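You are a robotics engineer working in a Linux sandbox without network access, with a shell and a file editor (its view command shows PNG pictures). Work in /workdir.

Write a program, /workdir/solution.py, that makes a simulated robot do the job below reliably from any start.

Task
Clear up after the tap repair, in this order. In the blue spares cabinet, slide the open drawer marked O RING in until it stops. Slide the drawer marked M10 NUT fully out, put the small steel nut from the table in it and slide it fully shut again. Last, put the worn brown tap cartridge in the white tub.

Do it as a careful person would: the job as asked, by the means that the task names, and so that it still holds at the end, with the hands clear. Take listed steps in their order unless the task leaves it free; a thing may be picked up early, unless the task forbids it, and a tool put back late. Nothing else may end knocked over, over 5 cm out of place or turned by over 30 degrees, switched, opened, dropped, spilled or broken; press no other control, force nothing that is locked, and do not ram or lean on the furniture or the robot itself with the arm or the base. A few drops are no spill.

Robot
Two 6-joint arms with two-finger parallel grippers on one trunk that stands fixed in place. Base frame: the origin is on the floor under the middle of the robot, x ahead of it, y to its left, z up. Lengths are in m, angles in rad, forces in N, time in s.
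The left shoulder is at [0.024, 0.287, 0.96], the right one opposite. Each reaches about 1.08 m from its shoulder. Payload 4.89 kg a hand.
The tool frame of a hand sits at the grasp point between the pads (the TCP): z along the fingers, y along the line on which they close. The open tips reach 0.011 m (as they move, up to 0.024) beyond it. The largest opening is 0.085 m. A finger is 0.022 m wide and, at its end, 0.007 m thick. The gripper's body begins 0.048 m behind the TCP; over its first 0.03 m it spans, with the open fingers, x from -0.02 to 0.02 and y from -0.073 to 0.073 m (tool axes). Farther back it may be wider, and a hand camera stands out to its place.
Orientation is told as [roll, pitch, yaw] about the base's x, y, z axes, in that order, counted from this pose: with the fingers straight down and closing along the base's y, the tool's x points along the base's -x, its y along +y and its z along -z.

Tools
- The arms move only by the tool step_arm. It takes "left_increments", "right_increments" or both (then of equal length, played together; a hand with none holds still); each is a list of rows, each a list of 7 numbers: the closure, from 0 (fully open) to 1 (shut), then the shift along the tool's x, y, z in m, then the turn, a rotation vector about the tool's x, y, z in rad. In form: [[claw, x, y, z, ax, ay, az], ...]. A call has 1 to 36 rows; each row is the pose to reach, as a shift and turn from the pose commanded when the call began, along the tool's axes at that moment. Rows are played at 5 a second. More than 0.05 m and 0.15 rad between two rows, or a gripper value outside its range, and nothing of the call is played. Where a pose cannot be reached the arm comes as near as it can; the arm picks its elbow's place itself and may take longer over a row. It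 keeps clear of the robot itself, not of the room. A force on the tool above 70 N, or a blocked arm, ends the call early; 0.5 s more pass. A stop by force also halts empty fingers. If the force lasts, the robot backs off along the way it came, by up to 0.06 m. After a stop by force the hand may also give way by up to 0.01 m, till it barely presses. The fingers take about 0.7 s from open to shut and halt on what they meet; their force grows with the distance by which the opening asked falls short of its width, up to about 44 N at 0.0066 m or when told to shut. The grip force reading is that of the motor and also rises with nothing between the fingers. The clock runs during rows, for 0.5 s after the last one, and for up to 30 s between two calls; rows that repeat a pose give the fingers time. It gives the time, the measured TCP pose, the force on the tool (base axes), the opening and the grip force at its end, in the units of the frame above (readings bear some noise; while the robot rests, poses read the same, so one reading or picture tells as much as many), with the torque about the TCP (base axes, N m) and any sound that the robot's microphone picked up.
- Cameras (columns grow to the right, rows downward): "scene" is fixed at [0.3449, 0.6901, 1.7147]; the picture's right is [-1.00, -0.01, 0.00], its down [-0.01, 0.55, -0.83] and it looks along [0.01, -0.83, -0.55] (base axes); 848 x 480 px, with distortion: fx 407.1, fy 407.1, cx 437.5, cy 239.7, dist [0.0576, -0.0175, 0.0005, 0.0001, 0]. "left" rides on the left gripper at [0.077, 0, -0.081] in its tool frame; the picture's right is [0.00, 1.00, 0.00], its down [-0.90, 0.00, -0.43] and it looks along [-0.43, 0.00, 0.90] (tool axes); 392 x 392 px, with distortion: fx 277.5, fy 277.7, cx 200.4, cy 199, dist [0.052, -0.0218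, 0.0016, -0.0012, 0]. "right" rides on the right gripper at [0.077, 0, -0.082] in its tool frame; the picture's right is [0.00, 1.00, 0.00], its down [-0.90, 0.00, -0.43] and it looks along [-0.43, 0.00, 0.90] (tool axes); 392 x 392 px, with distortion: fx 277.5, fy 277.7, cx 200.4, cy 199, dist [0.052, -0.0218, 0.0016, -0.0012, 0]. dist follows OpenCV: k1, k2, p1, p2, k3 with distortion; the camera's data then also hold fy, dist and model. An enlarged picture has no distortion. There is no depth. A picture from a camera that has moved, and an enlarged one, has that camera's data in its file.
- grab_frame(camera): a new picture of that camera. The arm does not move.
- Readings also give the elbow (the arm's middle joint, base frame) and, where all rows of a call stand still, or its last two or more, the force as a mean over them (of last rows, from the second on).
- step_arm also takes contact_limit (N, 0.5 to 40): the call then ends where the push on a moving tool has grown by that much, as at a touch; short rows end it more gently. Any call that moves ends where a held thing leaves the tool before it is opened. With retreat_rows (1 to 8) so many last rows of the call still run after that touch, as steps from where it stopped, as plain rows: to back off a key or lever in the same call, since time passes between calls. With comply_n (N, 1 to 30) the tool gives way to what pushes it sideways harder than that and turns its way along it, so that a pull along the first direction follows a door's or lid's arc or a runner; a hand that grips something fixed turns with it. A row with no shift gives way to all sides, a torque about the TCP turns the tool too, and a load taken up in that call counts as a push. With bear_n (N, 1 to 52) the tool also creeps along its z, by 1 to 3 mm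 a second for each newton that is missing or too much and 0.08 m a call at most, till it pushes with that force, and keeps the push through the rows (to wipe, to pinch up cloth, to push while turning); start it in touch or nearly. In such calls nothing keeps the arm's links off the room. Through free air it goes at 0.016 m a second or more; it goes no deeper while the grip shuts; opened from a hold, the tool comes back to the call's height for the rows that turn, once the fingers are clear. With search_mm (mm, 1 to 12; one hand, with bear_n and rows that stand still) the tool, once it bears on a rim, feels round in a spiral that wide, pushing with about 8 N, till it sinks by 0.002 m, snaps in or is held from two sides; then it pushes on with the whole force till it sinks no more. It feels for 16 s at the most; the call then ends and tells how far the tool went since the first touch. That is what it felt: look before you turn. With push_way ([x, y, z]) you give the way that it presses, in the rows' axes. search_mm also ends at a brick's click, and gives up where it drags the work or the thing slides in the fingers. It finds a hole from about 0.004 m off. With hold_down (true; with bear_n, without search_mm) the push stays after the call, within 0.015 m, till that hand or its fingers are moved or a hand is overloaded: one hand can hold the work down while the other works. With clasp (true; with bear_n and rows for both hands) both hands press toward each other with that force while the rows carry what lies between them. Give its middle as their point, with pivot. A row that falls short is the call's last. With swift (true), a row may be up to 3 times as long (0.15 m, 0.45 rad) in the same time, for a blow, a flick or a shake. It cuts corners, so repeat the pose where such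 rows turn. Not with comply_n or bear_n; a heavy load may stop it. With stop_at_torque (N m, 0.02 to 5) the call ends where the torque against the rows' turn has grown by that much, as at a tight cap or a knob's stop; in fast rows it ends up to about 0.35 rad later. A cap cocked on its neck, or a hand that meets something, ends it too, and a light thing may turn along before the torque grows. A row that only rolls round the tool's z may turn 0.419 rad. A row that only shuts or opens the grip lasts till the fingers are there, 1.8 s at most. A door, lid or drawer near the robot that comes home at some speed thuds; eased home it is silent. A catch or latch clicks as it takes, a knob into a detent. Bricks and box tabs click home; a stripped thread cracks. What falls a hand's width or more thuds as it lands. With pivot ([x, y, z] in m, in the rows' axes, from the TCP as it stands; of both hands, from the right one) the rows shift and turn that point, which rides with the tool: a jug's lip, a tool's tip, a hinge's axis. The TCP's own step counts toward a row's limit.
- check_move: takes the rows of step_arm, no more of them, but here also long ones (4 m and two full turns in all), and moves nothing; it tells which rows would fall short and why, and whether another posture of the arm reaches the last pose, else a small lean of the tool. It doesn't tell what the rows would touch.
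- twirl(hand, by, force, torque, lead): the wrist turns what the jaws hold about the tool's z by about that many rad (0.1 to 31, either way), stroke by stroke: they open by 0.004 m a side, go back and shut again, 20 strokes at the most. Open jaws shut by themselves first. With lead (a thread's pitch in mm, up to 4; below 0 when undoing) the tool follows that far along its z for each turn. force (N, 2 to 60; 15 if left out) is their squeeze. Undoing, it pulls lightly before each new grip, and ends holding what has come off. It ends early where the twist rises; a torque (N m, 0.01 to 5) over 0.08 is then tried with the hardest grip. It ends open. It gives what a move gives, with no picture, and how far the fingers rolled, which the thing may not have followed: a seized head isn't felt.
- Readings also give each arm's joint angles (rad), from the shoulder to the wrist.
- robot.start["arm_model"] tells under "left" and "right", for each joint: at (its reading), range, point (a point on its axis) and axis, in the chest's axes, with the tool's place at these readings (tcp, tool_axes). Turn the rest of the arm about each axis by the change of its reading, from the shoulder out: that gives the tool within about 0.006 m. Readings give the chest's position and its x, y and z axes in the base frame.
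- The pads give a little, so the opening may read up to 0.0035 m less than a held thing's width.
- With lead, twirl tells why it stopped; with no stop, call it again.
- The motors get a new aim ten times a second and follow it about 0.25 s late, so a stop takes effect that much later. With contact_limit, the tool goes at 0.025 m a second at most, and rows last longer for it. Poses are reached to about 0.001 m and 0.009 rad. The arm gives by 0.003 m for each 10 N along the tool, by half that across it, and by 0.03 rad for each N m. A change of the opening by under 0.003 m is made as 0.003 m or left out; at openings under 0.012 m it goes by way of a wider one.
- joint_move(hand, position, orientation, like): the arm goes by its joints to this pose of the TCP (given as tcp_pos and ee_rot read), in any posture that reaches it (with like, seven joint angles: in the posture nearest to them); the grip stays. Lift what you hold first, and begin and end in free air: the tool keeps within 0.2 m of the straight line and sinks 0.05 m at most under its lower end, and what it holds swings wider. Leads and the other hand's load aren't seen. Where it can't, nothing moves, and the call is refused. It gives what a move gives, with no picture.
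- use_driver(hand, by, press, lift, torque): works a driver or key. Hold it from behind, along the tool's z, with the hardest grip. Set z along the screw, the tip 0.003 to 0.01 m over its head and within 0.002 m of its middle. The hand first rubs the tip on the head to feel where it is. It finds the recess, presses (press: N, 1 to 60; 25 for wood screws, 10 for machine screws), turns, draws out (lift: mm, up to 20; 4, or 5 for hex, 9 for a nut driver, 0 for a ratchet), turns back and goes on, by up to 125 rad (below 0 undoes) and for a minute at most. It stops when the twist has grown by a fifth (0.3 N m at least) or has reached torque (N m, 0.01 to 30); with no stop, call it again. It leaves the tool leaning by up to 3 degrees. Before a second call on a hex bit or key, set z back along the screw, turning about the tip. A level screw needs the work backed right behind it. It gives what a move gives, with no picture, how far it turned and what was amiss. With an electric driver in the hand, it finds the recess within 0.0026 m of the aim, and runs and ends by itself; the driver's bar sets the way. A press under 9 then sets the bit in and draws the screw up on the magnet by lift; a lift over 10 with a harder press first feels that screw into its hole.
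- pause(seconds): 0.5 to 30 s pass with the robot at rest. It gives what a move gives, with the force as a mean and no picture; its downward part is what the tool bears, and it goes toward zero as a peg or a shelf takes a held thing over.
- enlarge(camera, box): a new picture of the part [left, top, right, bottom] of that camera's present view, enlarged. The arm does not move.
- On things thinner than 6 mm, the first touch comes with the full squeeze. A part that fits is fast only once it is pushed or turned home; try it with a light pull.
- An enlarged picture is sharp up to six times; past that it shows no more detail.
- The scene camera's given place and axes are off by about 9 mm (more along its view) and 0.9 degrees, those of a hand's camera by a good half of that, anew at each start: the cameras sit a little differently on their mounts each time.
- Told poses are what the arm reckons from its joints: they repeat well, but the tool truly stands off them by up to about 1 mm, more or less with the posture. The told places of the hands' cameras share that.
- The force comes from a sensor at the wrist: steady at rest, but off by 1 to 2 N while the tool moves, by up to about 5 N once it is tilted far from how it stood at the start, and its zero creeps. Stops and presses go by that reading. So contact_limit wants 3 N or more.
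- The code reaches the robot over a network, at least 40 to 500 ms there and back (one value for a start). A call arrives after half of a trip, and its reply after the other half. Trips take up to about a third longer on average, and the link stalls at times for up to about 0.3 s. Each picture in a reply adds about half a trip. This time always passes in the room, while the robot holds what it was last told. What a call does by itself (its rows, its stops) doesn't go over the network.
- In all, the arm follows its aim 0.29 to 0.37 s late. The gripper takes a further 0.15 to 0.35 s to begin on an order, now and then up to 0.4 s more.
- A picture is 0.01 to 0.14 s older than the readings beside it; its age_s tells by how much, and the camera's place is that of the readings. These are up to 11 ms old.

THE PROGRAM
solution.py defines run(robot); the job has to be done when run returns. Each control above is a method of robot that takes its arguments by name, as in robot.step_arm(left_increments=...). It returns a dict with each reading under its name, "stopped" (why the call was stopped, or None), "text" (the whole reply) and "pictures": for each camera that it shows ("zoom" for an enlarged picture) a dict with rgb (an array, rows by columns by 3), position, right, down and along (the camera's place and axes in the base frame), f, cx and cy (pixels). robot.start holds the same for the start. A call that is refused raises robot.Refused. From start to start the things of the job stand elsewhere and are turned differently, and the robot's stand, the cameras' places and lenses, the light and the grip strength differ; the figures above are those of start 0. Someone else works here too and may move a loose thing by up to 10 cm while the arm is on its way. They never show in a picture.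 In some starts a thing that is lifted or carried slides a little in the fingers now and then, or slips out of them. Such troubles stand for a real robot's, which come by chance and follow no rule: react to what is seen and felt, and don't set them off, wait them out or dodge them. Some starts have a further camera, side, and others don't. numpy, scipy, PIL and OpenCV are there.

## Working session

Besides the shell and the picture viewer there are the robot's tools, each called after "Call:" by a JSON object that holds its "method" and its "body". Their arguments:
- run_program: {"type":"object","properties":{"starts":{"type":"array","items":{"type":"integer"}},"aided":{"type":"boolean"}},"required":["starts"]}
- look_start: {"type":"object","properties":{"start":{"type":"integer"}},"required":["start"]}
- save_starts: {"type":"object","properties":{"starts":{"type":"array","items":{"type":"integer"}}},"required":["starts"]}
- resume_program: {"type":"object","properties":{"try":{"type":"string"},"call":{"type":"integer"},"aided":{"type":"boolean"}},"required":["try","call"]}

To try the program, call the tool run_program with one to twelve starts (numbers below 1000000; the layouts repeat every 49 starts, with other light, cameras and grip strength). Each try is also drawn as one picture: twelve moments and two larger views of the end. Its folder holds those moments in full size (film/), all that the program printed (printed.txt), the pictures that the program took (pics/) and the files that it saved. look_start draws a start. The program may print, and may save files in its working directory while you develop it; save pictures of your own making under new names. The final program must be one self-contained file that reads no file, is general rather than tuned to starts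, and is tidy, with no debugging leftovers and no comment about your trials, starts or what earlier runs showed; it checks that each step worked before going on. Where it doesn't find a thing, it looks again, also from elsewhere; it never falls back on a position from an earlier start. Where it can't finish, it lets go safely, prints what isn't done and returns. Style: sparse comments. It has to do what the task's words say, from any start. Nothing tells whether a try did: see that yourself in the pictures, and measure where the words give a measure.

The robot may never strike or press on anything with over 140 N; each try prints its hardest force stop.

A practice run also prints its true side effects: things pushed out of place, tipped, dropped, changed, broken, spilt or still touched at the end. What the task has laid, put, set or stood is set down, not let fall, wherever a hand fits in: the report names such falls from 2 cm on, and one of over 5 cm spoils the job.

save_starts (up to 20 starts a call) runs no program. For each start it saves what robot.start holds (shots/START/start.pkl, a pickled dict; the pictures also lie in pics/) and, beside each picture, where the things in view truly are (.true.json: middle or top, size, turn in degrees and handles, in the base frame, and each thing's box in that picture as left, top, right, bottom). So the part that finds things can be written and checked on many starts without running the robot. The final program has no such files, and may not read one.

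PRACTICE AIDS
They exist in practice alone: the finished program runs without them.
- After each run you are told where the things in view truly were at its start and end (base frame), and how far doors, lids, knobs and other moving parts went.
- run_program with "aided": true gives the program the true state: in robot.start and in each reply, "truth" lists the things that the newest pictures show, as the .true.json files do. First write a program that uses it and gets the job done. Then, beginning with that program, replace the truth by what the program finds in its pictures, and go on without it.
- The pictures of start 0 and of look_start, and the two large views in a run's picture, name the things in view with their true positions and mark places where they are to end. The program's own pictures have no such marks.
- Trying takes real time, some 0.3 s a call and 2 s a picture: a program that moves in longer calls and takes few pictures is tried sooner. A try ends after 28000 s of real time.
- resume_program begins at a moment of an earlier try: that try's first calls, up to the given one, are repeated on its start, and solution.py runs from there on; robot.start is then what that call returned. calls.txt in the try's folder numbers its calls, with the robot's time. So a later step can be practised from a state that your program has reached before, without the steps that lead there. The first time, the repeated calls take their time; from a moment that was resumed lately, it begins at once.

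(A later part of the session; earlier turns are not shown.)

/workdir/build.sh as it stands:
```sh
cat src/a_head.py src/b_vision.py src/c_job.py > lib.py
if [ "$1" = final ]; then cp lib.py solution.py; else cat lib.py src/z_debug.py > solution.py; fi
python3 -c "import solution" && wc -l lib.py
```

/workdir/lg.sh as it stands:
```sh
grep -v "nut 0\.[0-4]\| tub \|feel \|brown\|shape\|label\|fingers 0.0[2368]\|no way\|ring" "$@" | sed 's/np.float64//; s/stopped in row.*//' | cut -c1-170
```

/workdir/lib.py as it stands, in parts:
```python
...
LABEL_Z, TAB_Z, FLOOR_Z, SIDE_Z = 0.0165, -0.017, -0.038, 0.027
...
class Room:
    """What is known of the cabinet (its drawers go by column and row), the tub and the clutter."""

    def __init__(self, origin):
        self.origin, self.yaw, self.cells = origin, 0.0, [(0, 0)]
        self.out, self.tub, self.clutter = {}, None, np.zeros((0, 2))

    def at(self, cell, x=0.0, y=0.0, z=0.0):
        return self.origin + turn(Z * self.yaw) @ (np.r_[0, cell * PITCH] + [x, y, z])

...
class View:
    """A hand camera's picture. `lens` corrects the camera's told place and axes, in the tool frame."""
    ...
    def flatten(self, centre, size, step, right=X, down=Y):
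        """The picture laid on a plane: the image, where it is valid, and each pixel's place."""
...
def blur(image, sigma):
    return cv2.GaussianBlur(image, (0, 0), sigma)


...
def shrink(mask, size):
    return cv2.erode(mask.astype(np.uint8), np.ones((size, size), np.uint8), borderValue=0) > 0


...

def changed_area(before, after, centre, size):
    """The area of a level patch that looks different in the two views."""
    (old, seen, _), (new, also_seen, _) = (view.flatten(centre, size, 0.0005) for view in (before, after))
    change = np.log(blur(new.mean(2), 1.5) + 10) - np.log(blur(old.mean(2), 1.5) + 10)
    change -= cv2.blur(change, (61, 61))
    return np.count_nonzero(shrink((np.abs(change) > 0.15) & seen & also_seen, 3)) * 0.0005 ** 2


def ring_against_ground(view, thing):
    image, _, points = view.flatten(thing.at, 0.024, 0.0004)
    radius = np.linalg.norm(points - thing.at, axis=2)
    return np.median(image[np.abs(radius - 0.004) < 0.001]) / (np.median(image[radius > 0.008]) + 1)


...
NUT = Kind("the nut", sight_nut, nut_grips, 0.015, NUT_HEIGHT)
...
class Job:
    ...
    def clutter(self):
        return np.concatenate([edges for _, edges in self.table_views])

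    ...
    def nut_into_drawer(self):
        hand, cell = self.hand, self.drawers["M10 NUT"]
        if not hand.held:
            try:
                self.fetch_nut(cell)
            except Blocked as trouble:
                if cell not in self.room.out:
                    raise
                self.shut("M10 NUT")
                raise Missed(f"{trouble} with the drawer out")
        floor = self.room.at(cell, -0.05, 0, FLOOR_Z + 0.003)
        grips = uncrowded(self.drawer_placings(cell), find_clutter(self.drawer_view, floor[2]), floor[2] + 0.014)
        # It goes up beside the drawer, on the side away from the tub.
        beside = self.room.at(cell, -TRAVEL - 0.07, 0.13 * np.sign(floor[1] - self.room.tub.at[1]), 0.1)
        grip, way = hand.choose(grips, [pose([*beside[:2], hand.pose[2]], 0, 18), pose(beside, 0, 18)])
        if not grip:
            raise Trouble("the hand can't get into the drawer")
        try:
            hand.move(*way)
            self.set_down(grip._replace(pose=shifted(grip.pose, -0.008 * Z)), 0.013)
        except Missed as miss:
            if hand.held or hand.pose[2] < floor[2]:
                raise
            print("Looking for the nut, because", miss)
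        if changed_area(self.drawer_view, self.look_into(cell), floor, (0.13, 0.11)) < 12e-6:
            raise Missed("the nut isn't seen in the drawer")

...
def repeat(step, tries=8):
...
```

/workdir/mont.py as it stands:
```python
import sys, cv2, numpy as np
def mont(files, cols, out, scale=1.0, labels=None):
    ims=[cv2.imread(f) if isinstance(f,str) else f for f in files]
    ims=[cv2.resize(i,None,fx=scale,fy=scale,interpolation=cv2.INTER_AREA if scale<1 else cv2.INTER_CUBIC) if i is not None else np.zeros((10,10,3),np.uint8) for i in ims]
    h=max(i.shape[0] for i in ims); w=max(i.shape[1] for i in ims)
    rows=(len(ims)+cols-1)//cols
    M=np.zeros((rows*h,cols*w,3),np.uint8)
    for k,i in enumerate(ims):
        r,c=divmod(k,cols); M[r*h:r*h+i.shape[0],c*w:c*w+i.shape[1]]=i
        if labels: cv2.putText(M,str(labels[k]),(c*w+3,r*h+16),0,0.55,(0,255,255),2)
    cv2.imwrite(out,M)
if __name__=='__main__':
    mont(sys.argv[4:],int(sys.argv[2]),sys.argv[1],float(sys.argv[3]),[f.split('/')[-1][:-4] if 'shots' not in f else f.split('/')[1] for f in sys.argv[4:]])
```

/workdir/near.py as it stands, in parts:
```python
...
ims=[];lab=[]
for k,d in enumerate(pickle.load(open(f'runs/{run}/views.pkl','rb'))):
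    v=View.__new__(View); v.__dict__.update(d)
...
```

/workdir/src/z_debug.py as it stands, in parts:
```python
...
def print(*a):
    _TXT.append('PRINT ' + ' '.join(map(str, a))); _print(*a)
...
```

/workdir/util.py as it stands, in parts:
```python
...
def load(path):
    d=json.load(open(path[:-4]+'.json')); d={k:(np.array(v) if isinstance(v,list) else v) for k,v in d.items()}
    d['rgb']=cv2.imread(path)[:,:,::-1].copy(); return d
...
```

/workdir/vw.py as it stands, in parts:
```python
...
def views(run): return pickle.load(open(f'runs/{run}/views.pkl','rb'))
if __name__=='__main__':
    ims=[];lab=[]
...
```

Call:
{"method": "run_program", "body": {"starts": [196,203,210,217,224]}}

```text
start 196: the program ran to its end; ended at 212 s after 108 calls; force stops 0; side effects: none; picture: runs/020_start196/film.png
truly, at the start (base frame, m): O ring drawer middle [0.499, 0.15, 1.133], slid to 0.12 (shut 0.0, open 0.12); M10 nut drawer middle [0.619, 0.02, 1.224], slid to 0.0 (shut 0.0, open 0.12); steel nut middle [0.3, 0.164, 0.882], turned 166.0 degrees; worn tap cartridge middle [0.367, 0.086, 0.891], turned -77.0 degrees; food tub middle [0.309, -0.097, 0.912], turned -176.0 degrees; gland nut drawer middle [0.619, -0.11, 1.224], slid to 0.0 (shut 0.0, open 0.12); spray rose drawer middle [0.619, -0.11, 1.315], slid to 0.0 (shut 0.0, open 0.12); drain seal drawer middle [0.619, -0.11, 1.133], slid to 0.0 (shut 0.0, open 0.12); table foot drawer middle [0.619, -0.11, 1.406], slid to 0.0 (shut 0.0, open 0.12); 13 A fuse drawer middle [0.619, 0.28, 1.406], slid to 0.0 (shut 0.0, open 0.12); wall plug drawer middle [0.619, 0.15, 1.406], slid to 0.0 (shut 0.0, open 0.12); rinse jet drawer middle [0.619, 0.02, 1.315], slid to 0.0 (shut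 0.0, open 0.12); fibre washer drawer middle [0.619, 0.02, 1.133], slid to 0.0 (shut 0.0, open 0.12); cold cartridge drawer middle [0.619, 0.28, 1.315], slid to 0.0 (shut 0.0, open 0.12); wash jet drawer middle [0.619, 0.15, 1.315], slid to 0.0 (shut 0.0, open 0.12); 5 A fuse drawer middle [0.619, 0.41, 1.406], slid to 0.0 (shut 0.0, open 0.12)
truly, at the end (base frame, m): O ring drawer middle [0.619, 0.15, 1.133], slid to -0.0 (shut 0.0, open 0.12); M10 nut drawer middle [0.619, 0.02, 1.224], slid to -0.0 (shut 0.0, open 0.12); worn tap cartridge middle [0.309, -0.096, 0.895], turned -61.0 degrees; food tub middle [0.309, -0.097, 0.912], turned -176.0 degrees; M8 nut drawer middle [0.619, 0.15, 1.224], slid to 0.0 (shut 0.0, open 0.12); adjustable spanner middle [0.4, 0.3, 0.888], turned -96.0 degrees; wash jet drawer middle [0.619, 0.15, 1.315], slid to 0.0 (shut 0.0, open 0.12); fibre washer drawer middle [0.619, 0.02, 1.133], slid to 0.0 (shut 0.0, open 0.12); M6 nut drawer middle [0.619, 0.28, 1.224], slid to 0.0 (shut 0.0, open 0.12); hose washer drawer middle [0.619, 0.28, 1.133], slid to 0.0 (shut 0.0, open 0.12); rinse jet drawer middle [0.619, 0.02, 1.315], slid to 0.0 (shut 0.0, open 0.12); cold cartridge drawer middle [0.619, 0.28, 1.315], slid to 0.0 (shut 0.0, open 0.12); cross screwdriver middle [0.29, 0.37, 0.895], turned -82.0 degrees; wall plug drawer middle [0.619, 0.15, 1.406], slid to 0.0 (shut 0.0, open 0.12); rack clip drawer middle [0.619, 0.02, 1.406], slid to 0.0 (shut 0.0, open 0.12); 13 A fuse drawer middle [0.619, 0.28, 1.406], slid to 0.0 (shut 0.0, open 0.12)
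truly, parts that move: O ring drawer slides from 0 (shut) to 120 (open) mm: 120 at the start, -0 to 120 on the way, -0 at the end; M10 nut drawer slides from 0 (shut) to 120 (open) mm: 0 at the start, 0 to 120 on the way, -0 at the end; gland nut drawer slides from 0 (shut) to 120 (open) mm: 0 at the start, 0 to 0 on the way, 0 at the end; spray rose drawer slides from 0 (shut) to 120 (open) mm: 0 at the start, 0 to 0 on the way, 0 at the end; drain seal drawer slides from 0 (shut) to 120 (open) mm: 0 at the start, 0 to 0 on the way, 0 at the end; table foot drawer slides from 0 (shut) to 120 (open) mm: 0 at the start, 0 to 0 on the way, 0 at the end; 13 A fuse drawer slides from 0 (shut) to 120 (open) mm: 0 at the start, 0 to 0 on the way, 0 at the end; wall plug drawer slides from 0 (shut) to 120 (open) mm: 0 at the start, 0 to 0 on the way, 0 at the end

start 203: the program ran to its end; ended at 292 s after 169 calls; force stops 0; side effects: none; picture: runs/020_start203/film.png
truly, at the start (base frame, m): O ring drawer middle [0.499, 0.15, 1.133], slid to 0.12 (shut 0.0, open 0.12); M10 nut drawer middle [0.619, 0.02, 1.224], slid to 0.0 (shut 0.0, open 0.12); steel nut middle [0.294, 0.091, 0.882], turned -151.0 degrees; worn tap cartridge middle [0.392, 0.113, 0.891], turned -177.0 degrees; food tub middle [0.371, -0.102, 0.912], turned 37.0 degrees; table foot drawer middle [0.619, -0.11, 1.406], slid to 0.0 (shut 0.0, open 0.12); rack clip drawer middle [0.619, 0.02, 1.406], slid to 0.0 (shut 0.0, open 0.12); spray rose drawer middle [0.619, -0.11, 1.315], slid to 0.0 (shut 0.0, open 0.12); wall plug drawer middle [0.619, 0.15, 1.406], slid to 0.0 (shut 0.0, open 0.12); 13 A fuse drawer middle [0.619, 0.28, 1.406], slid to 0.0 (shut 0.0,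 open 0.12); rinse jet drawer middle [0.619, 0.02, 1.315], slid to 0.0 (shut 0.0, open 0.12); wash jet drawer middle [0.619, 0.15, 1.315], slid to 0.0 (shut 0.0, open 0.12); cold cartridge drawer middle [0.619, 0.28, 1.315], slid to 0.0 (shut 0.0, open 0.12); spray rose middle [0.665, -0.138, 1.304], turned -66.0 degrees; spray rose middle [0.668, -0.08, 1.304], turned -70.0 degrees; gland nut drawer middle [0.619, -0.11, 1.224], slid to 0.0 (shut 0.0, open 0.12)
truly, at the end (base frame, m): O ring drawer middle [0.619, 0.15, 1.133], slid to -0.0 (shut 0.0, open 0.12); M10 nut drawer middle [0.619, 0.02, 1.224], slid to -0.0 (shut 0.0, open 0.12); steel nut middle [0.639, 0.02, 1.206], turned -115.0 degrees; worn tap cartridge middle [0.368, -0.101, 0.894], turned 159.0 degrees; food tub middle [0.371, -0.102, 0.912], turned 37.0 degrees; M8 nut drawer middle [0.619, 0.15, 1.224], slid to 0.0 (shut 0.0, open 0.12); wash jet drawer middle [0.619, 0.15, 1.315], slid to 0.0 (shut 0.0, open 0.12); adjustable spanner middle [0.4, 0.3, 0.888], turned -96.0 degrees; M6 nut drawer middle [0.619, 0.28, 1.224], slid to 0.0 (shut 0.0, open 0.12); fibre washer drawer middle [0.619, 0.02, 1.133], slid to 0.0 (shut 0.0, open 0.12); hose washer drawer middle [0.619, 0.28, 1.133], slid to 0.0 (shut 0.0, open 0.12); rinse jet drawer middle [0.619, 0.02, 1.315], slid to 0.0 (shut 0.0, open 0.12); cold cartridge drawer middle [0.619, 0.28, 1.315], slid to 0.0 (shut 0.0, open 0.12); cross screwdriver middle [0.29, 0.37, 0.895], turned -82.0 degrees; wall plug drawer middle [0.619, 0.15, 1.406], slid to 0.0 (shut 0.0, open 0.12); rack clip drawer middle [0.619, 0.02, 1.406], slid to 0.0 (shut 0.0, open 0.12)
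truly, parts that move: O ring drawer slides from 0 (shut) to 120 (open) mm: 120 at the start, -0 to 120 on the way, -0 at the end; M10 nut drawer slides from 0 (shut) to 120 (open) mm: 0 at the start, 0 to 120 on the way, -0 at the end; table foot drawer slides from 0 (shut) to 120 (open) mm: 0 at the start, 0 to 0 on the way, 0 at the end; rack clip drawer slides from 0 (shut) to 120 (open) mm: 0 at the start, 0 to 0 on the way, 0 at the end; spray rose drawer slides from 0 (shut) to 120 (open) mm: 0 at the start, 0 to 0 on the way, 0 at the end; wall plug drawer slides from 0 (shut) to 120 (open) mm: 0 at the start, 0 to 0 on the way, 0 at the end; 13 A fuse drawer slides from 0 (shut) to 120 (open) mm: 0 at the start, 0 to 0 on the way, 0 at the end; rinse jet drawer slides from 0 (shut) to 120 (open) mm: 0 at the start, 0 to 0 on the way, 0 at the end
Trying again: the fingers didn't close on the cartridge
Trying again: it slipped out of the fingers
Trying again: it slipped out of the fingers

start 210: the program ran to its end; ended at 302 s after 151 calls; force stops 0; side effects: none; picture: runs/020_start210/film.png
truly, at the start (base frame, m): O ring drawer middle [0.499, 0.2, 1.133], slid to 0.12 (shut 0.0, open 0.12); M10 nut drawer middle [0.619, 0.07, 1.224], slid to 0.0 (shut 0.0, open 0.12); steel nut middle [0.41, -0.022, 0.882], turned 93.0 degrees; worn tap cartridge middle [0.285, 0.109, 0.891], turned -83.0 degrees; food tub middle [0.293, -0.029, 0.912], turned 169.0 degrees; gland nut drawer middle [0.619, -0.06, 1.224], slid to 0.0 (shut 0.0, open 0.12); spray rose drawer middle [0.619, -0.06, 1.315], slid to 0.0 (shut 0.0, open 0.12); drain seal drawer middle [0.619, -0.06, 1.133], slid to 0.0 (shut 0.0, open 0.12); table foot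 drawer middle [0.619, -0.06, 1.406], slid to 0.0 (shut 0.0, open 0.12); wall plug drawer middle [0.619, 0.2, 1.406], slid to 0.0 (shut 0.0, open 0.12); 13 A fuse drawer middle [0.619, 0.33, 1.406], slid to 0.0 (shut 0.0, open 0.12); wash jet drawer middle [0.619, 0.2, 1.315], slid to 0.0 (shut 0.0, open 0.12); rack clip drawer middle [0.619, 0.07, 1.406], slid to 0.0 (shut 0.0, open 0.12); cold cartridge drawer middle [0.619, 0.33, 1.315], slid to 0.0 (shut 0.0, open 0.12); rinse jet drawer middle [0.619, 0.07, 1.315], slid to 0.0 (shut 0.0, open 0.12); fibre washer drawer middle [0.619, 0.07, 1.133], slid to 0.0 (shut 0.0, open 0.12)
truly, at the end (base frame, m): O ring drawer middle [0.619, 0.2, 1.133], slid to -0.0 (shut 0.0, open 0.12); M10 nut drawer middle [0.619, 0.07, 1.224], slid to -0.0 (shut 0.0, open 0.12); worn tap cartridge middle [0.293, -0.025, 0.895], turned -86.0 degrees; food tub middle [0.293, -0.029, 0.912], turned 169.0 degrees; M8 nut drawer middle [0.619, 0.2, 1.224], slid to 0.0 (shut 0.0, open 0.12); fibre washer drawer middle [0.619, 0.07, 1.133], slid to 0.0 (shut 0.0, open 0.12); wash jet drawer middle [0.619, 0.2, 1.315], slid to 0.0 (shut 0.0, open 0.12); rinse jet drawer middle [0.619, 0.07, 1.315], slid to 0.0 (shut 0.0, open 0.12); O ring seal middle [0.662, 0.17, 1.114], turned -121.0 degrees; adjustable spanner middle [0.4, 0.35, 0.888], turned -96.0 degrees; M6 nut drawer middle [0.619, 0.33, 1.224], slid to 0.0 (shut 0.0, open 0.12); hose washer drawer middle [0.619, 0.33, 1.133], slid to 0.0 (shut 0.0, open 0.12); gland nut drawer middle [0.619, -0.06, 1.224], slid to 0.0 (shut 0.0, open 0.12); drain seal drawer middle [0.619, -0.06, 1.133], slid to 0.0 (shut 0.0, open 0.12); cold cartridge drawer middle [0.619, 0.33, 1.315],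 slid to 0.0 (shut 0.0, open 0.12); wall plug drawer middle [0.619, 0.2, 1.406], slid to 0.0 (shut 0.0, open 0.12)
truly, parts that move: O ring drawer slides from 0 (shut) to 120 (open) mm: 120 at the start, -0 to 120 on the way, -0 at the end; M10 nut drawer slides from 0 (shut) to 120 (open) mm: 0 at the start, 0 to 120 on the way, -0 at the end; gland nut drawer slides from 0 (shut) to 120 (open) mm: 0 at the start, 0 to 0 on the way, 0 at the end; spray rose drawer slides from 0 (shut) to 120 (open) mm: 0 at the start, 0 to 0 on the way, 0 at the end; drain seal drawer slides from 0 (shut) to 120 (open) mm: 0 at the start, 0 to 0 on the way, 0 at the end; table foot drawer slides from 0 (shut) to 120 (open) mm: 0 at the start, 0 to 0 on the way, 0 at the end; wall plug drawer slides from 0 (shut) to 120 (open) mm: 0 at the start, 0 to 0 on the way, 0 at the end; 13 A fuse drawer slides from 0 (shut) to 120 (open) mm: 0 at the start, 0 to 0 on the way, 0 at the end

start 217: the program ran to its end; ended at 203 s after 108 calls; force stops 0; side effects: none; picture: runs/020_start217/film.png
truly, at the start (base frame, m): O ring drawer middle [0.499, 0.15, 1.133], slid to 0.12 (shut 0.0, open 0.12); M10 nut drawer middle [0.619, 0.02, 1.224], slid to 0.0 (shut 0.0, open 0.12); steel nut middle [0.426, 0.083, 0.882], turned 67.0 degrees; worn tap cartridge middle [0.344, 0.122, 0.891], turned -103.0 degrees; food tub middle [0.315, -0.104, 0.912], turned -151.0 degrees; table foot drawer middle [0.619, -0.11, 1.406], slid to 0.0 (shut 0.0, open 0.12); rack clip drawer middle [0.619, 0.02, 1.406], slid to 0.0 (shut 0.0, open 0.12); spray rose drawer middle [0.619, -0.11, 1.315], slid to 0.0 (shut 0.0, open 0.12); wall plug drawer middle [0.619, 0.15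, 1.406], slid to 0.0 (shut 0.0, open 0.12); 13 A fuse drawer middle [0.619, 0.28, 1.406], slid to 0.0 (shut 0.0, open 0.12); rinse jet drawer middle [0.619, 0.02, 1.315], slid to 0.0 (shut 0.0, open 0.12); wash jet drawer middle [0.619, 0.15, 1.315], slid to 0.0 (shut 0.0, open 0.12); cold cartridge drawer middle [0.619, 0.28, 1.315], slid to 0.0 (shut 0.0, open 0.12); spray rose middle [0.665, -0.138, 1.304], turned -66.0 degrees; spray rose middle [0.668, -0.08, 1.304], turned -70.0 degrees; gland nut drawer middle [0.619, -0.11, 1.224], slid to 0.0 (shut 0.0, open 0.12)
truly, at the end (base frame, m): O ring drawer middle [0.619, 0.15, 1.133], slid to -0.0 (shut 0.0, open 0.12); M10 nut drawer middle [0.619, 0.02, 1.224], slid to -0.0 (shut 0.0, open 0.12); steel nut middle [0.631, 0.02, 1.206], turned 99.0 degrees; worn tap cartridge middle [0.314, -0.107, 0.895], turned -102.0 degrees; food tub middle [0.315, -0.104, 0.912], turned -151.0 degrees; M8 nut drawer middle [0.619, 0.15, 1.224], slid to 0.0 (shut 0.0, open 0.12); O ring seal middle [0.616, 0.15, 1.114], turned -141.0 degrees; adjustable spanner middle [0.4, 0.3, 0.888], turned -96.0 degrees; wash jet drawer middle [0.619, 0.15, 1.315], slid to 0.0 (shut 0.0, open 0.12); M6 nut drawer middle [0.619, 0.28, 1.224], slid to 0.0 (shut 0.0, open 0.12); fibre washer drawer middle [0.619, 0.02, 1.133], slid to 0.0 (shut 0.0, open 0.12); hose washer drawer middle [0.619, 0.28, 1.133], slid to 0.0 (shut 0.0, open 0.12); O ring seal middle [0.662, 0.12, 1.114], turned -121.0 degrees; O ring seal middle [0.665, 0.148, 1.114], turned -136.0 degrees; rinse jet drawer middle [0.619, 0.02, 1.315], slid to 0.0 (shut 0.0, open 0.12); cold cartridge drawer middle [0.619, 0.28, 1.315], slid to 0.0 (shut 0.0, open 0.12)
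truly, parts that move: O ring drawer slides from 0 (shut) to 120 (open) mm: 120 at the start, -0 to 120 on the way, -0 at the end; M10 nut drawer slides from 0 (shut) to 120 (open) mm: 0 at the start, 0 to 120 on the way, -0 at the end; table foot drawer slides from 0 (shut) to 120 (open) mm: 0 at the start, 0 to 0 on the way, 0 at the end; rack clip drawer slides from 0 (shut) to 120 (open) mm: 0 at the start, 0 to 0 on the way, 0 at the end; spray rose drawer slides from 0 (shut) to 120 (open) mm: 0 at the start, 0 to 0 on the way, 0 at the end; wall plug drawer slides from 0 (shut) to 120 (open) mm: 0 at the start, 0 to 0 on the way, 0 at the end; 13 A fuse drawer slides from 0 (shut) to 120 (open) mm: 0 at the start, 0 to 0 on the way, 0 at the end; rinse jet drawer slides from 0 (shut) to 120 (open) mm: 0 at the start, 0 to 0 on the way, 0 at the end

start 224: the program ran to its end; ended at 209 s after 108 calls; force stops 0; side effects: none; picture: runs/020_start224/film.png
truly, at the start (base frame, m): O ring drawer middle [0.449, 0.15, 1.133], slid to 0.12 (shut 0.0, open 0.12); M10 nut drawer middle [0.569, 0.02, 1.224], slid to 0.0 (shut 0.0, open 0.12); steel nut middle [0.206, 0.128, 0.882], turned 22.0 degrees; worn tap cartridge middle [0.326, 0.111, 0.891], turned -42.0 degrees; food tub middle [0.332, -0.093, 0.912], turned -150.0 degrees; table foot drawer middle [0.569, -0.11, 1.406], slid to 0.0 (shut 0.0, open 0.12); wall plug drawer middle [0.569, 0.15, 1.406], slid to 0.0 (shut 0.0, open 0.12); rack clip drawer middle [0.569, 0.02, 1.406], slid to 0.0 (shut 0.0, open 0.12); spray rose drawer middle [0.569, -0.11, 1.315], slid to 0.0 (shut 0.0, open 0.12); 13 A fuse drawer middle [0.569, 0.28, 1.406], slid to 0.0 (shut 0.0, open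 0.12); wash jet drawer middle [0.569, 0.15, 1.315], slid to 0.0 (shut 0.0, open 0.12); rinse jet drawer middle [0.569, 0.02, 1.315], slid to 0.0 (shut 0.0, open 0.12); cold cartridge drawer middle [0.569, 0.28, 1.315], slid to 0.0 (shut 0.0, open 0.12); spray rose middle [0.615, -0.138, 1.304], turned -66.0 degrees; cold tap cartridge middle [0.585, 0.251, 1.306], turned 0.0 degrees; spray rose middle [0.618, -0.08, 1.304], turned -70.0 degrees
truly, at the end (base frame, m): O ring drawer middle [0.569, 0.15, 1.133], slid to -0.0 (shut 0.0, open 0.12); M10 nut drawer middle [0.569, 0.02, 1.224], slid to -0.0 (shut 0.0, open 0.12); steel nut middle [0.588, 0.021, 1.206], turned 22.0 degrees; worn tap cartridge middle [0.329, -0.092, 0.895], turned -42.0 degrees; food tub middle [0.332, -0.093, 0.912], turned -150.0 degrees; M8 nut drawer middle [0.569, 0.15, 1.224], slid to 0.0 (shut 0.0, open 0.12); adjustable spanner middle [0.35, 0.3, 0.888], turned -96.0 degrees; wash jet drawer middle [0.569, 0.15, 1.315], slid to 0.0 (shut 0.0, open 0.12); M6 nut drawer middle [0.569, 0.28, 1.224], slid to 0.0 (shut 0.0, open 0.12); fibre washer drawer middle [0.569, 0.02, 1.133], slid to 0.0 (shut 0.0, open 0.12); hose washer drawer middle [0.569, 0.28, 1.133], slid to 0.0 (shut 0.0, open 0.12); O ring seal middle [0.612, 0.12, 1.114], turned -121.0 degrees; rinse jet drawer middle [0.569, 0.02, 1.315], slid to 0.0 (shut 0.0, open 0.12); cold cartridge drawer middle [0.569, 0.28, 1.315], slid to 0.0 (shut 0.0, open 0.12); cross screwdriver middle [0.24, 0.37, 0.895], turned -82.0 degrees; table foot drawer middle [0.569, -0.11, 1.406], slid to 0.0 (shut 0.0, open 0.12)
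truly, parts that move: O ring drawer slides from 0 (shut) to 120 (open) mm: 120 at the start, -0 to 120 on the way, -0 at the end; M10 nut drawer slides from 0 (shut) to 120 (open) mm: 0 at the start, 0 to 120 on the way, -0 at the end; table foot drawer slides from 0 (shut) to 120 (open) mm: 0 at the start, 0 to 0 on the way, 0 at the end; wall plug drawer slides from 0 (shut) to 120 (open) mm: 0 at the start, 0 to 0 on the way, 0 at the end; rack clip drawer slides from 0 (shut) to 120 (open) mm: 0 at the start, 0 to 0 on the way, 0 at the end; spray rose drawer slides from 0 (shut) to 120 (open) mm: 0 at the start, 0 to 0 on the way, 0 at the end; 13 A fuse drawer slides from 0 (shut) to 120 (open) mm: 0 at the start, 0 to 0 on the way, 0 at the end; wash jet drawer slides from 0 (shut) to 120 (open) mm: 0 at the start, 0 to 0 on the way, 0 at the end
```

```bash
cd /workdir && for d in runs/020_*; do echo $d $(grep -o "changed [0-9]* mm2" $d/log.txt | tr '\n' ' ') thuds $(grep -c thud $d/log.txt); grep "feel True err \[ *-\(8\|9\|1[0-9]\)" $d/log.txt | cut -c1-90; done; sh lg.sh runs/020_start203/log.txt | cut -c1-200 | sed -n '/== shut/,$p' | tail -42
```

```text
runs/020_start196 changed 60 mm2 changed 91 mm2 thuds 0
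[39] feel True err [-11.4  -0.2  -0.1] F [-0.1, -2.8, -0.9] gap 0.0144 stopped in row 15 (
[154] feel True err [-11.3  -0.2  -0.5] F [-0.7, -2.2, -0.3] gap 0.0141 stopped in row 15 
runs/020_start203 changed 24 mm2 changed 82 mm2 thuds 1
[38] feel True err [-10.   -0.4   0. ] F [-2.2, 0.5, -0.5] gap 0.0135 stopped in row 16 (l
[151] feel True err [-10.5  -0.1   0.2] F [-1.8, 0.6, -0.1] gap 0.014 stopped in row 15 (l
runs/020_start210 changed 10 mm2 changed 98 mm2 thuds 0
[41] feel True err [-11.2   0.2   0.6] F [-2.0, -0.3, 0.4] gap 0.0136 stopped in row 15 (l
[237] feel True err [-11.1   0.    0.1] F [-4.5, -0.1, -0.2] gap 0.0139 stopped in row 14 
runs/020_start217 changed 6 mm2 changed 89 mm2 thuds 0
[38] feel True err [-10.4  -0.4  -0.2] F [-4.7, 0.7, 1.8] gap 0.0137 stopped in row 15 (le
[147] feel True err [-10.5   0.1   0.3] F [-7.9, 1.7, 2.1] gap 0.0139 stopped in row 15 (l
runs/020_start224 changed 114 mm2 changed 104 mm2 thuds 0
[38] feel True err [-11.2  -0.    0.5] F [3.8, 2.1, 1.5] gap 0.0145 stopped in row 15 (lef
[152] feel True err [-11.1   0.2   0.2] F [1.0, 3.1, 0.3] gap 0.0145 stopped in row 15 (le
  #7 nut 0.72 [0.2942 0.0913] 0 
[47] choose [0.2942 0.0913 0.9039] [0. 0. 0.] gap 0.028 cost 0.0 via 1
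[47] == upright_with_drawer_out True out {}
[57] fingers 0.000 -> 0.032
[69] == pull_out None out {(-1, 0): 0.12}
BASELINE
  #10 changed 24 mm2
[86] choose [0.2942 0.0913 0.9039] [  0.   0. -60.] gap 0.028 cost 1.4 via 3
  #12 nut 0.81 [0.2944 0.0905] 0 
[92] choose [0.2944 0.0905 0.9039] [  0.   0. -60.] gap 0.028 cost 1.1 via 1
[103] descend -0.6
[106] fingers 0.000 -> 0.012
[108] choose [0.5142 0.0192 1.2376] [  0. -18.   0.] gap 0.02 cost 17.2 via 3
[126] descend 0.4
  #13 changed 82 mm2
[134] == nut_into_drawer None out {(-1, 0): 0.12}
[152] == shut None out {}
[160] choose [0.3893 0.1126 0.9029] [0. 0. 4.] gap 0.038 cost 0.1 via 1
[164] choose [0.3885 0.1128 0.9029] [0. 0. 4.] gap 0.038 cost 0.1 via 1
[175] descend -0.3
[178] fingers 0.000 -> 0.0
PRINT Trying again: the fingers didn't close on the cartridge
[189] choose [0.2989 0.0713 0.9029] [ 0.  0. -2.] gap 0.038 cost 0.1 via 1
[193] choose [0.2999 0.0713 0.9029] [ 0.  0. -2.] gap 0.038 cost 0.0 via 1
[204] descend -0.1
[207] fingers 0.000 -> 0.02
[208] SLIP from [0.3005 0.0715 0.906 ] [ 0. -0. -2.] at [0.2989 0.072  1.0031] [-0. -0. -2.] gap 0.0 
PRINT Trying again: it slipped out of the fingers
[217] choose [0.3716 0.0903 0.9029] [  0.   0. -36.] gap 0.038 cost 1.3 via 1
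[221] choose [0.3716 0.0897 0.9029] [  0.   0. -36.] gap 0.038 cost 0.6 via 1
[232] descend -0.4
[235] fingers 0.000 -> 0.0215
[237] choose [ 0.3685 -0.099   0.9056] [ -0.   0. -36.] gap 0.0335 cost 0.6 via 1
[239] SLIP from [0.3707 0.0895 1.0022] [ -0.  -0. -36.] at [0.3695 0.0001 1.0031] [  0.  -0. -36.] gap 0.0 
PRINT Trying again: it slipped out of the fingers
[246] choose [0.3688 0.0521 0.9042] [ -5.  -6. -36.] gap 0.038 cost 9.3 via 1
[250] choose [0.3694 0.0515 0.9042] [ -5.  -6. -36.] gap 0.038 cost 8.6 via 1
[261] descend -0.6
[264] fingers 0.000 -> 0.0215
[266] choose [ 0.3661 -0.0993  0.9068] [ -3.  -7. -21.] gap 0.0335 cost 0.6 via 1
[279] descend 4.0
[288] == cartridge_into_tub None out {}
```

```bash
cd /workdir && cat vw.py near.py | head -50; cat > t20.py <<'E'
import pickle, re, glob, sys, numpy as np, cv2
from lib import *
def views(d):
    out=[]
    for x in pickle.load(open(d+'/views.pkl','rb')):
        v=View.__new__(View); v.__dict__.update(x); out.append(v)
    return out
def data(d):
    log=open(d+'/log.txt').read(); vs=views(d)
    idx=[int(i) for i in re.findall(r'#(\d+) changed',log)]
    if not idx: return None
    inside=[i for i,v in enumerate(vs) if i>4 and v.eye[2]>1.3 and v.rgb.shape[0]==392 and abs(v.tool[1,0])>0.7]
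    lab=re.findall(r'label M10 NUT .*\[(.*)\]',log)[-1]
    front=np.array([float(x) for x in lab.split()])
    return vs, inside, idx, front+[-0.05,0,FLOOR_Z+0.003]
if __name__=='__main__':
    rows=[]
    for d in sorted(glob.glob('runs/020_*')):
        vs,inside,idx,floor=data(d); print(d,inside,idx,floor)
        b=vs[inside[0]]; row=[b.flatten(floor,(0.13,0.11),0.0005)[0]]
        for i in idx:
            (old, seen, _), (new, also_seen, _) = (view.flatten(floor, (0.13,0.11), 0.0005) for view in (b, vs[i]))
            change = np.log(blur(new.mean(2), 1.5) + 10) - np.log(blur(old.mean(2), 1.5) + 10)
            change -= cv2.blur(change, (61, 61))
            row+=[new, np.repeat((128+400*change)[...,None],3,2)]
        rows.append(np.hstack(row))
    cv2.imwrite('v/a.png',np.vstack(rows).clip(0,255).astype(np.uint8)[...,::-1])
E
python3 t20.py
```

```text
import sys,pickle,glob
from mont import mont
def views(run): return pickle.load(open(f'runs/{run}/views.pkl','rb'))
if __name__=='__main__':
    ims=[];lab=[]
    for a in sys.argv[3:]:
        run,ks=a.split(':'); V=views(run)
        for k in ks.split(','): ims.append(V[int(k)]['rgb'][:,:,::-1].copy()); lab.append(f"{run.split('start')[1]} #{k}")
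    mont(ims,int(sys.argv[1]),'v/a.png',float(sys.argv[2]),lab)
import sys,pickle
from lib import *
from mont import mont
run=sys.argv[1]; at=np.array(eval(sys.argv[2])); size=float(sys.argv[3]); first=int(sys.argv[4]); n=int(sys.argv[5])
ims=[];lab=[]
for k,d in enumerate(pickle.load(open(f'runs/{run}/views.pkl','rb'))):
    v=View.__new__(View); v.__dict__.update(d)
    if k>=first and v.shows(at):
        im,_,_=v.flatten(at,size,size/240,-Y,-X); ims.append(im.clip(0,255).astype(np.uint8)[:,:,::-1].copy()); lab.append(f'#{k} f{v.focal[0]:.0f}')
mont(ims[:n],5,'v/a.png',1,lab[:n])
runs/020_start196 [8, 10, 13] [10, 13] [0.5115 0.0201 1.2066]
runs/020_start203 [8, 10, 13] [10, 13] [0.5107 0.0192 1.206 ]
runs/020_start210 [25, 27, 30] [27, 30] [0.5114 0.0699 1.2065]
runs/020_start217 [8, 10, 13] [10, 13] [0.5108 0.0194 1.2063]
runs/020_start224 [8, 10, 13] [10, 13] [0.4615 0.0205 1.2062]
```

View /workdir/v/a.png

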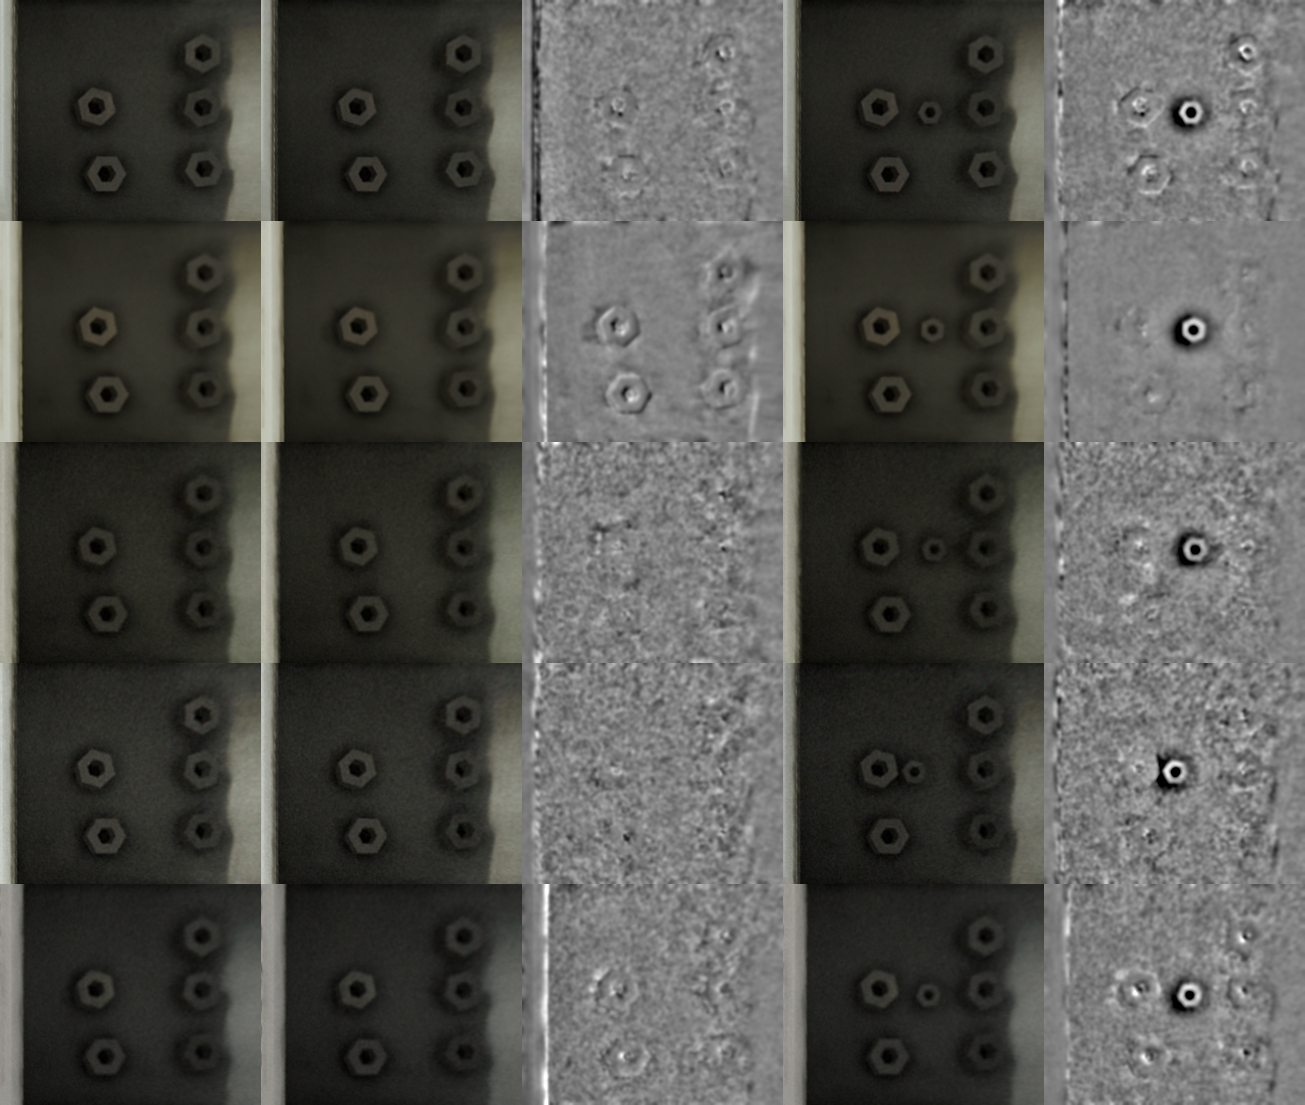

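```bash
cd /workdir && cat > t21.py <<'E'
from t20 import *
def ca(before, after, centre, size, k=5, th=0.1):
    (old, seen, _), (new, also_seen, _) = (view.flatten(centre, size, 0.0005) for view in (before, after))
    old, new = (np.log(blur(image.mean(2), 1.5) + 10) for image in (old, new))
    new -= np.median(new - old)
    near = np.ones((k, k), np.uint8)
    change = np.maximum(new - cv2.dilate(old, near), cv2.erode(old, near) - new)
    return np.count_nonzero(shrink((change > th) & seen & also_seen, 2)) * 0.25, change
rows=[]
for d in sorted(glob.glob('runs/0[012]*_*')):
    try: r=data(d)
    except Exception as e: continue
    if not r: continue
    vs,inside,idx,floor=r
    if not inside or d[5:8] in('018','019','012'): continue
    out=[]
    for i in idx:
        b=[j for j in inside if j<i and j not in idx]
        if not b: continue
        b=vs[b[-1]]
        out.append([ca(b,vs[i],floor,(0.13,0.11),k,th)[0] for k,th in((5,0.1),(5,0.13),(7,0.1),(7,0.13))]+[round(1000*np.linalg.norm(b.eye-vs[i].eye),1)])
        rows.append(ca(b,vs[i],floor,(0.13,0.11),5)[1])
    print(d[5:],out)
rows+= [rows[0]*0]*(-len(rows)%8)
cv2.imwrite('v/a.png',cv2.resize((np.vstack([np.hstack(rows[i:i+8]) for i in range(0,len(rows),8)])*1000).clip(0,255).astype(np.uint8),None,fx=0.7,fy=0.7))
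E
python3 t21.py
```

```text
009_start53 [[np.float64(312.0), np.float64(250.25), np.float64(287.25), np.float64(231.5), np.float64(1.0)]]
009_start63 [[np.float64(325.0), np.float64(268.5), np.float64(300.75), np.float64(247.0), np.float64(0.9)]]
009_start92 [[np.float64(312.5), np.float64(248.25), np.float64(287.5), np.float64(227.5), np.float64(0.7)]]
010_start102 [[np.float64(315.25), np.float64(249.25), np.float64(288.25), np.float64(230.25), np.float64(2.0)]]
010_start103 [[np.float64(330.0), np.float64(263.25), np.float64(300.75), np.float64(242.0), np.float64(1.1)]]
010_start110 [[np.float64(328.5), np.float64(263.75), np.float64(309.5), np.float64(249.0), np.float64(0.7)]]
010_start113 [[np.float64(323.5), np.float64(258.75), np.float64(289.75), np.float64(232.75), np.float64(0.9)]]
010_start114 [[np.float64(329.25), np.float64(273.25), np.float64(309.25), np.float64(252.25), np.float64(0.8)]]
010_start135 [[np.float64(295.0), np.float64(229.5), np.float64(275.0), np.float64(213.25), np.float64(1.5)]]
010_start143 [[np.float64(337.75), np.float64(270.5), np.float64(309.75), np.float64(246.0), np.float64(0.5)]]
010_start144 [[np.float64(342.25), np.float64(282.0), np.float64(317.0), np.float64(261.5), np.float64(0.8)]]
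011_start115 [[np.float64(306.75), np.float64(257.25), np.float64(282.5), np.float64(234.25), np.float64(1.3)]]
011_start117 [[np.float64(290.0), np.float64(230.0), np.float64(267.75), np.float64(213.75), np.float64(1.5)]]
011_start118 [[np.float64(339.75), np.float64(274.5), np.float64(309.0), np.float64(251.25), np.float64(0.6)]]
011_start121 [[np.float64(323.25), np.float64(261.5), np.float64(300.0), np.float64(243.25), np.float64(1.2)]]
011_start130 [[np.float64(305.0), np.float64(247.0), np.float64(285.75), np.float64(229.25), np.float64(0.5)]]
011_start132 [[np.float64(350.0), np.float64(285.0), np.float64(328.5), np.float64(267.0), np.float64(0.7)]]
011_start142 [[np.float64(293.0), np.float64(242.25), np.float64(270.0), np.float64(221.25), np.float64(1.6)]]
013_start104 [[np.float64(376.0), np.float64(306.5), np.float64(331.5), np.float64(267.5), np.float64(0.8)]]
013_start105 [[np.float64(330.5), np.float64(269.25), np.float64(301.5), np.float64(246.5), np.float64(0.4)]]
013_start106 [[np.float64(386.5), np.float64(318.25), np.float64(365.0), np.float64(298.75), np.float64(2.3)]]
013_start107 [[np.float64(363.5), np.float64(281.75), np.float64(320.0), np.float64(250.75), np.float64(1.6)]]
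013_start129 [[np.float64(325.75), np.float64(256.5), np.float64(301.0), np.float64(238.75), np.float64(1.0)]]
013_start139 [[np.float64(655.75), np.float64(506.5), np.float64(298.25), np.float64(243.75), np.float64(2.3)]]
013_start145 [[np.float64(289.75), np.float64(222.5), np.float64(259.75), np.float64(202.0), np.float64(0.6)]]
013_start146 [[np.float64(282.25), np.float64(225.25), np.float64(259.5), np.float64(205.25), np.float64(1.3)]]
020_start196 [[np.float64(0.5), np.float64(0.0), np.float64(0.25), np.float64(0.0), np.float64(1.9)], [np.float64(294.0), np.float64(242.25), np.float64(273.0), np.float64(224.75), np.float64(0.9)]]
020_start203 [[np.float64(10.25), np.float64(4.5), np.float64(8.5), np.float64(3.75), np.float64(2.0)], [np.float64(317.0), np.float64(256.75), np.float64(294.75), np.float64(240.75), np.float64(1.4)]]
020_start210 [[np.float64(1.0), np.float64(0.0), np.float64(0.25), np.float64(0.0), np.float64(1.3)], [np.float64(305.25), np.float64(252.25), np.float64(276.0), np.float64(230.25), np.float64(0.8)]]
020_start217 [[np.float64(7.25), np.float64(3.75), np.float64(5.5), np.float64(2.75), np.float64(1.2)], [np.float64(281.0), np.float64(223.75), np.float64(259.25), np.float64(205.5), np.float64(0.7)]]
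020_start224 [[np.float64(3.25), np.float64(1.0), np.float64(2.5), np.float64(1.0), np.float64(0.8)], [np.float64(295.25), np.float64(237.0), np.float64(272.5), np.float64(213.0), np.float64(1.1)]]
```

View /workdir/v/a.png

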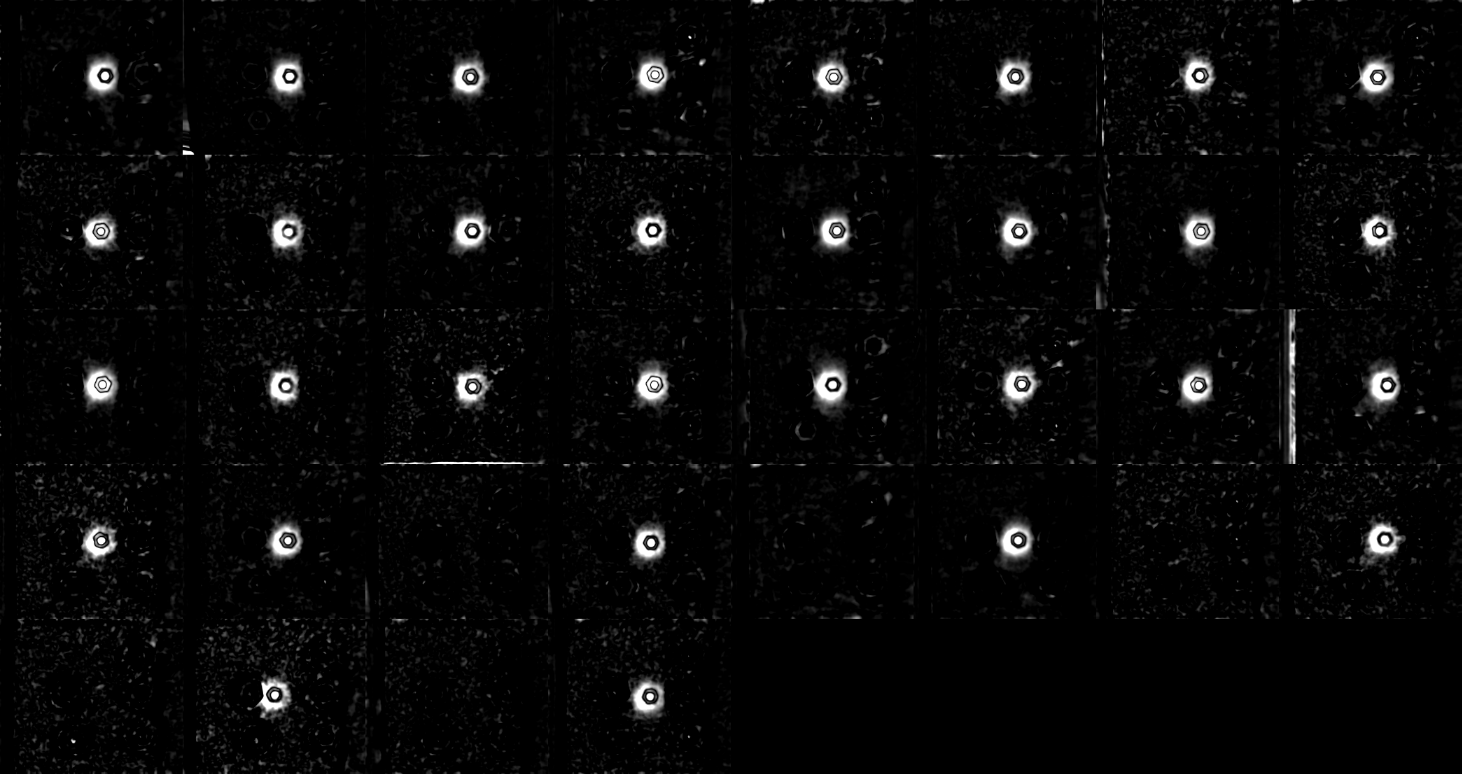

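```bash
cd /workdir && python3 - <<'E'
p='src/b_vision.py'; s=open(p).read()
old=s[s.index("def changed_area("):s.index("def ring_against_ground(")]
new='''def changed_area(before, after, centre, size):
    """The area of a level patch that looks different in the two views, shifts of up to 1.5 mm aside."""
    step, near = 0.0005, np.ones((7, 7), np.uint8)
    (old, seen, _), (new, also_seen, _) = (view.flatten(centre, size, step) for view in (before, after))
    old, new = (np.log(blur(image.mean(2), 1.5) + 10) for image in (old, new))
    new -= np.median(new - old)
    change = np.maximum(new - cv2.dilate(old, near), cv2.erode(old, near) - new)
    return np.count_nonzero(shrink((change > 0.13) & seen & also_seen, 2)) * step ** 2


'''
s=s.replace(old,new); open(p,'w').write(s)
p='src/c_job.py'; s=open(p).read()
s=s.replace("(0.13, 0.11)) < 12e-6","(0.13, 0.11)) < 50e-6"); open(p,'w').write(s)
E
sh build.sh; python3 -m pyflakes lib.py 2>&1 | head; python3 -m pycodestyle --max-line-length=120 lib.py 2>&1 | head; awk 'length>120' lib.py | wc -l
python3 - <<'E'
import ast,re
s=open('/workdir/lib.py').read(); t=ast.parse(s)
names=set()
for n in ast.walk(t):
    if isinstance(n,(ast.FunctionDef,ast.ClassDef)): names.add(n.name)
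    if isinstance(n,ast.Name) and isinstance(n.ctx,ast.Store): names.add(n.id)
    if isinstance(n,ast.alias): names.add(n.asname or n.name)
print([n for n in names if len(re.findall(r'\b'+n+r'\b',s))<2])
E
```

```text
1031 lib.py
python3.13: No module named pyflakes
python3.13: No module named pycodestyle
0
[]
```

```bash
cd /workdir && grep -n "room.clutter\|self.clutter" lib.py && python3 - <<'E'
p='src/a_head.py'; s=open(p).read()
s=s.replace('"""What is known of the cabinet (its drawers go by column and row), the tub and the clutter."""','"""What is known of the cabinet (its drawers go by column and row) and the tub."""')
s=s.replace("self.out, self.tub, self.clutter = {}, None, np.zeros((0, 2))","self.out, self.tub = {}, None")
open(p,'w').write(s)
E
sh build.sh final && grep -n "open(\|pickle\|_TXT\|dev hooks" solution.py; grep -n "#" solution.py | cut -c1-170; md5sum solution.py; python3 -c "
import random; random.seed(5); L=random.sample(range(49),24); print([49*random.randrange(10,20000)+l for l in L])"
```

```text
178:        self.out, self.tub, self.clutter = {}, None, np.zeros((0, 2))
826:        clutter = self.clutter()
887:        free = np.minimum(distances(self.clutter(), spots),
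1031 lib.py
19:TABLE, TABLE_EDGE = 0.88, 0.33  # its height, and how far it reaches out from the drawers' fronts
21:TUB_OUTER = (0.177, 0.163, 0.035)  # length, width, corner radius
29:# A drawer's measures count from the middle of its front: x inward, y left, z up.
51:# ---- Poses: [x, y, z, the lean from straight down as a level rotation vector, yaw] ----
106:# ---- Shapes of the robot and the room ----
218:# ---- Vision ----
414:    return top - max(0, rival - 0.45), Thing(points[at], angle[at])  # along straight edges there are good rivals
521:# ---- Ways to grip: the pose has the finger tips on the table; `width` is the thing's between the fingers ----
533:        ahead = np.clip(lean * 0.0007, -0.009, 0.009) * heading(np.radians(yaw))  # leaning, only the low corner grips
568:# What the hand holds: the hand's pose counted from the thing's place on the table, and its outline in the tool frame.
578:# ---- The left hand: moves, touches and pictures ----
703:# ---- The job ----
758:        home = tips_at(self.facing(cell, -0.0063, 0.008), gap)  # the tips' upper edge on the shut front
845:            # A slanting view misplaces a thing by a part of its height.
935:        # It goes up beside the drawer, on the side away from the tub.
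966:        # Holding it by its ends or at a slant, the hand would hardly fit in the tub.
ef2928ab27d7ac7224801d29cf8af4f5  solution.py
[625818, 256727, 116005, 223337, 714755, 203922, 212808, 3361, 9031, 336780, 346440, 266763, 267808, 464991, 504103, 319847, 866277, 329314, 292138, 316625, 615815, 480213, 35092, 580410]
```

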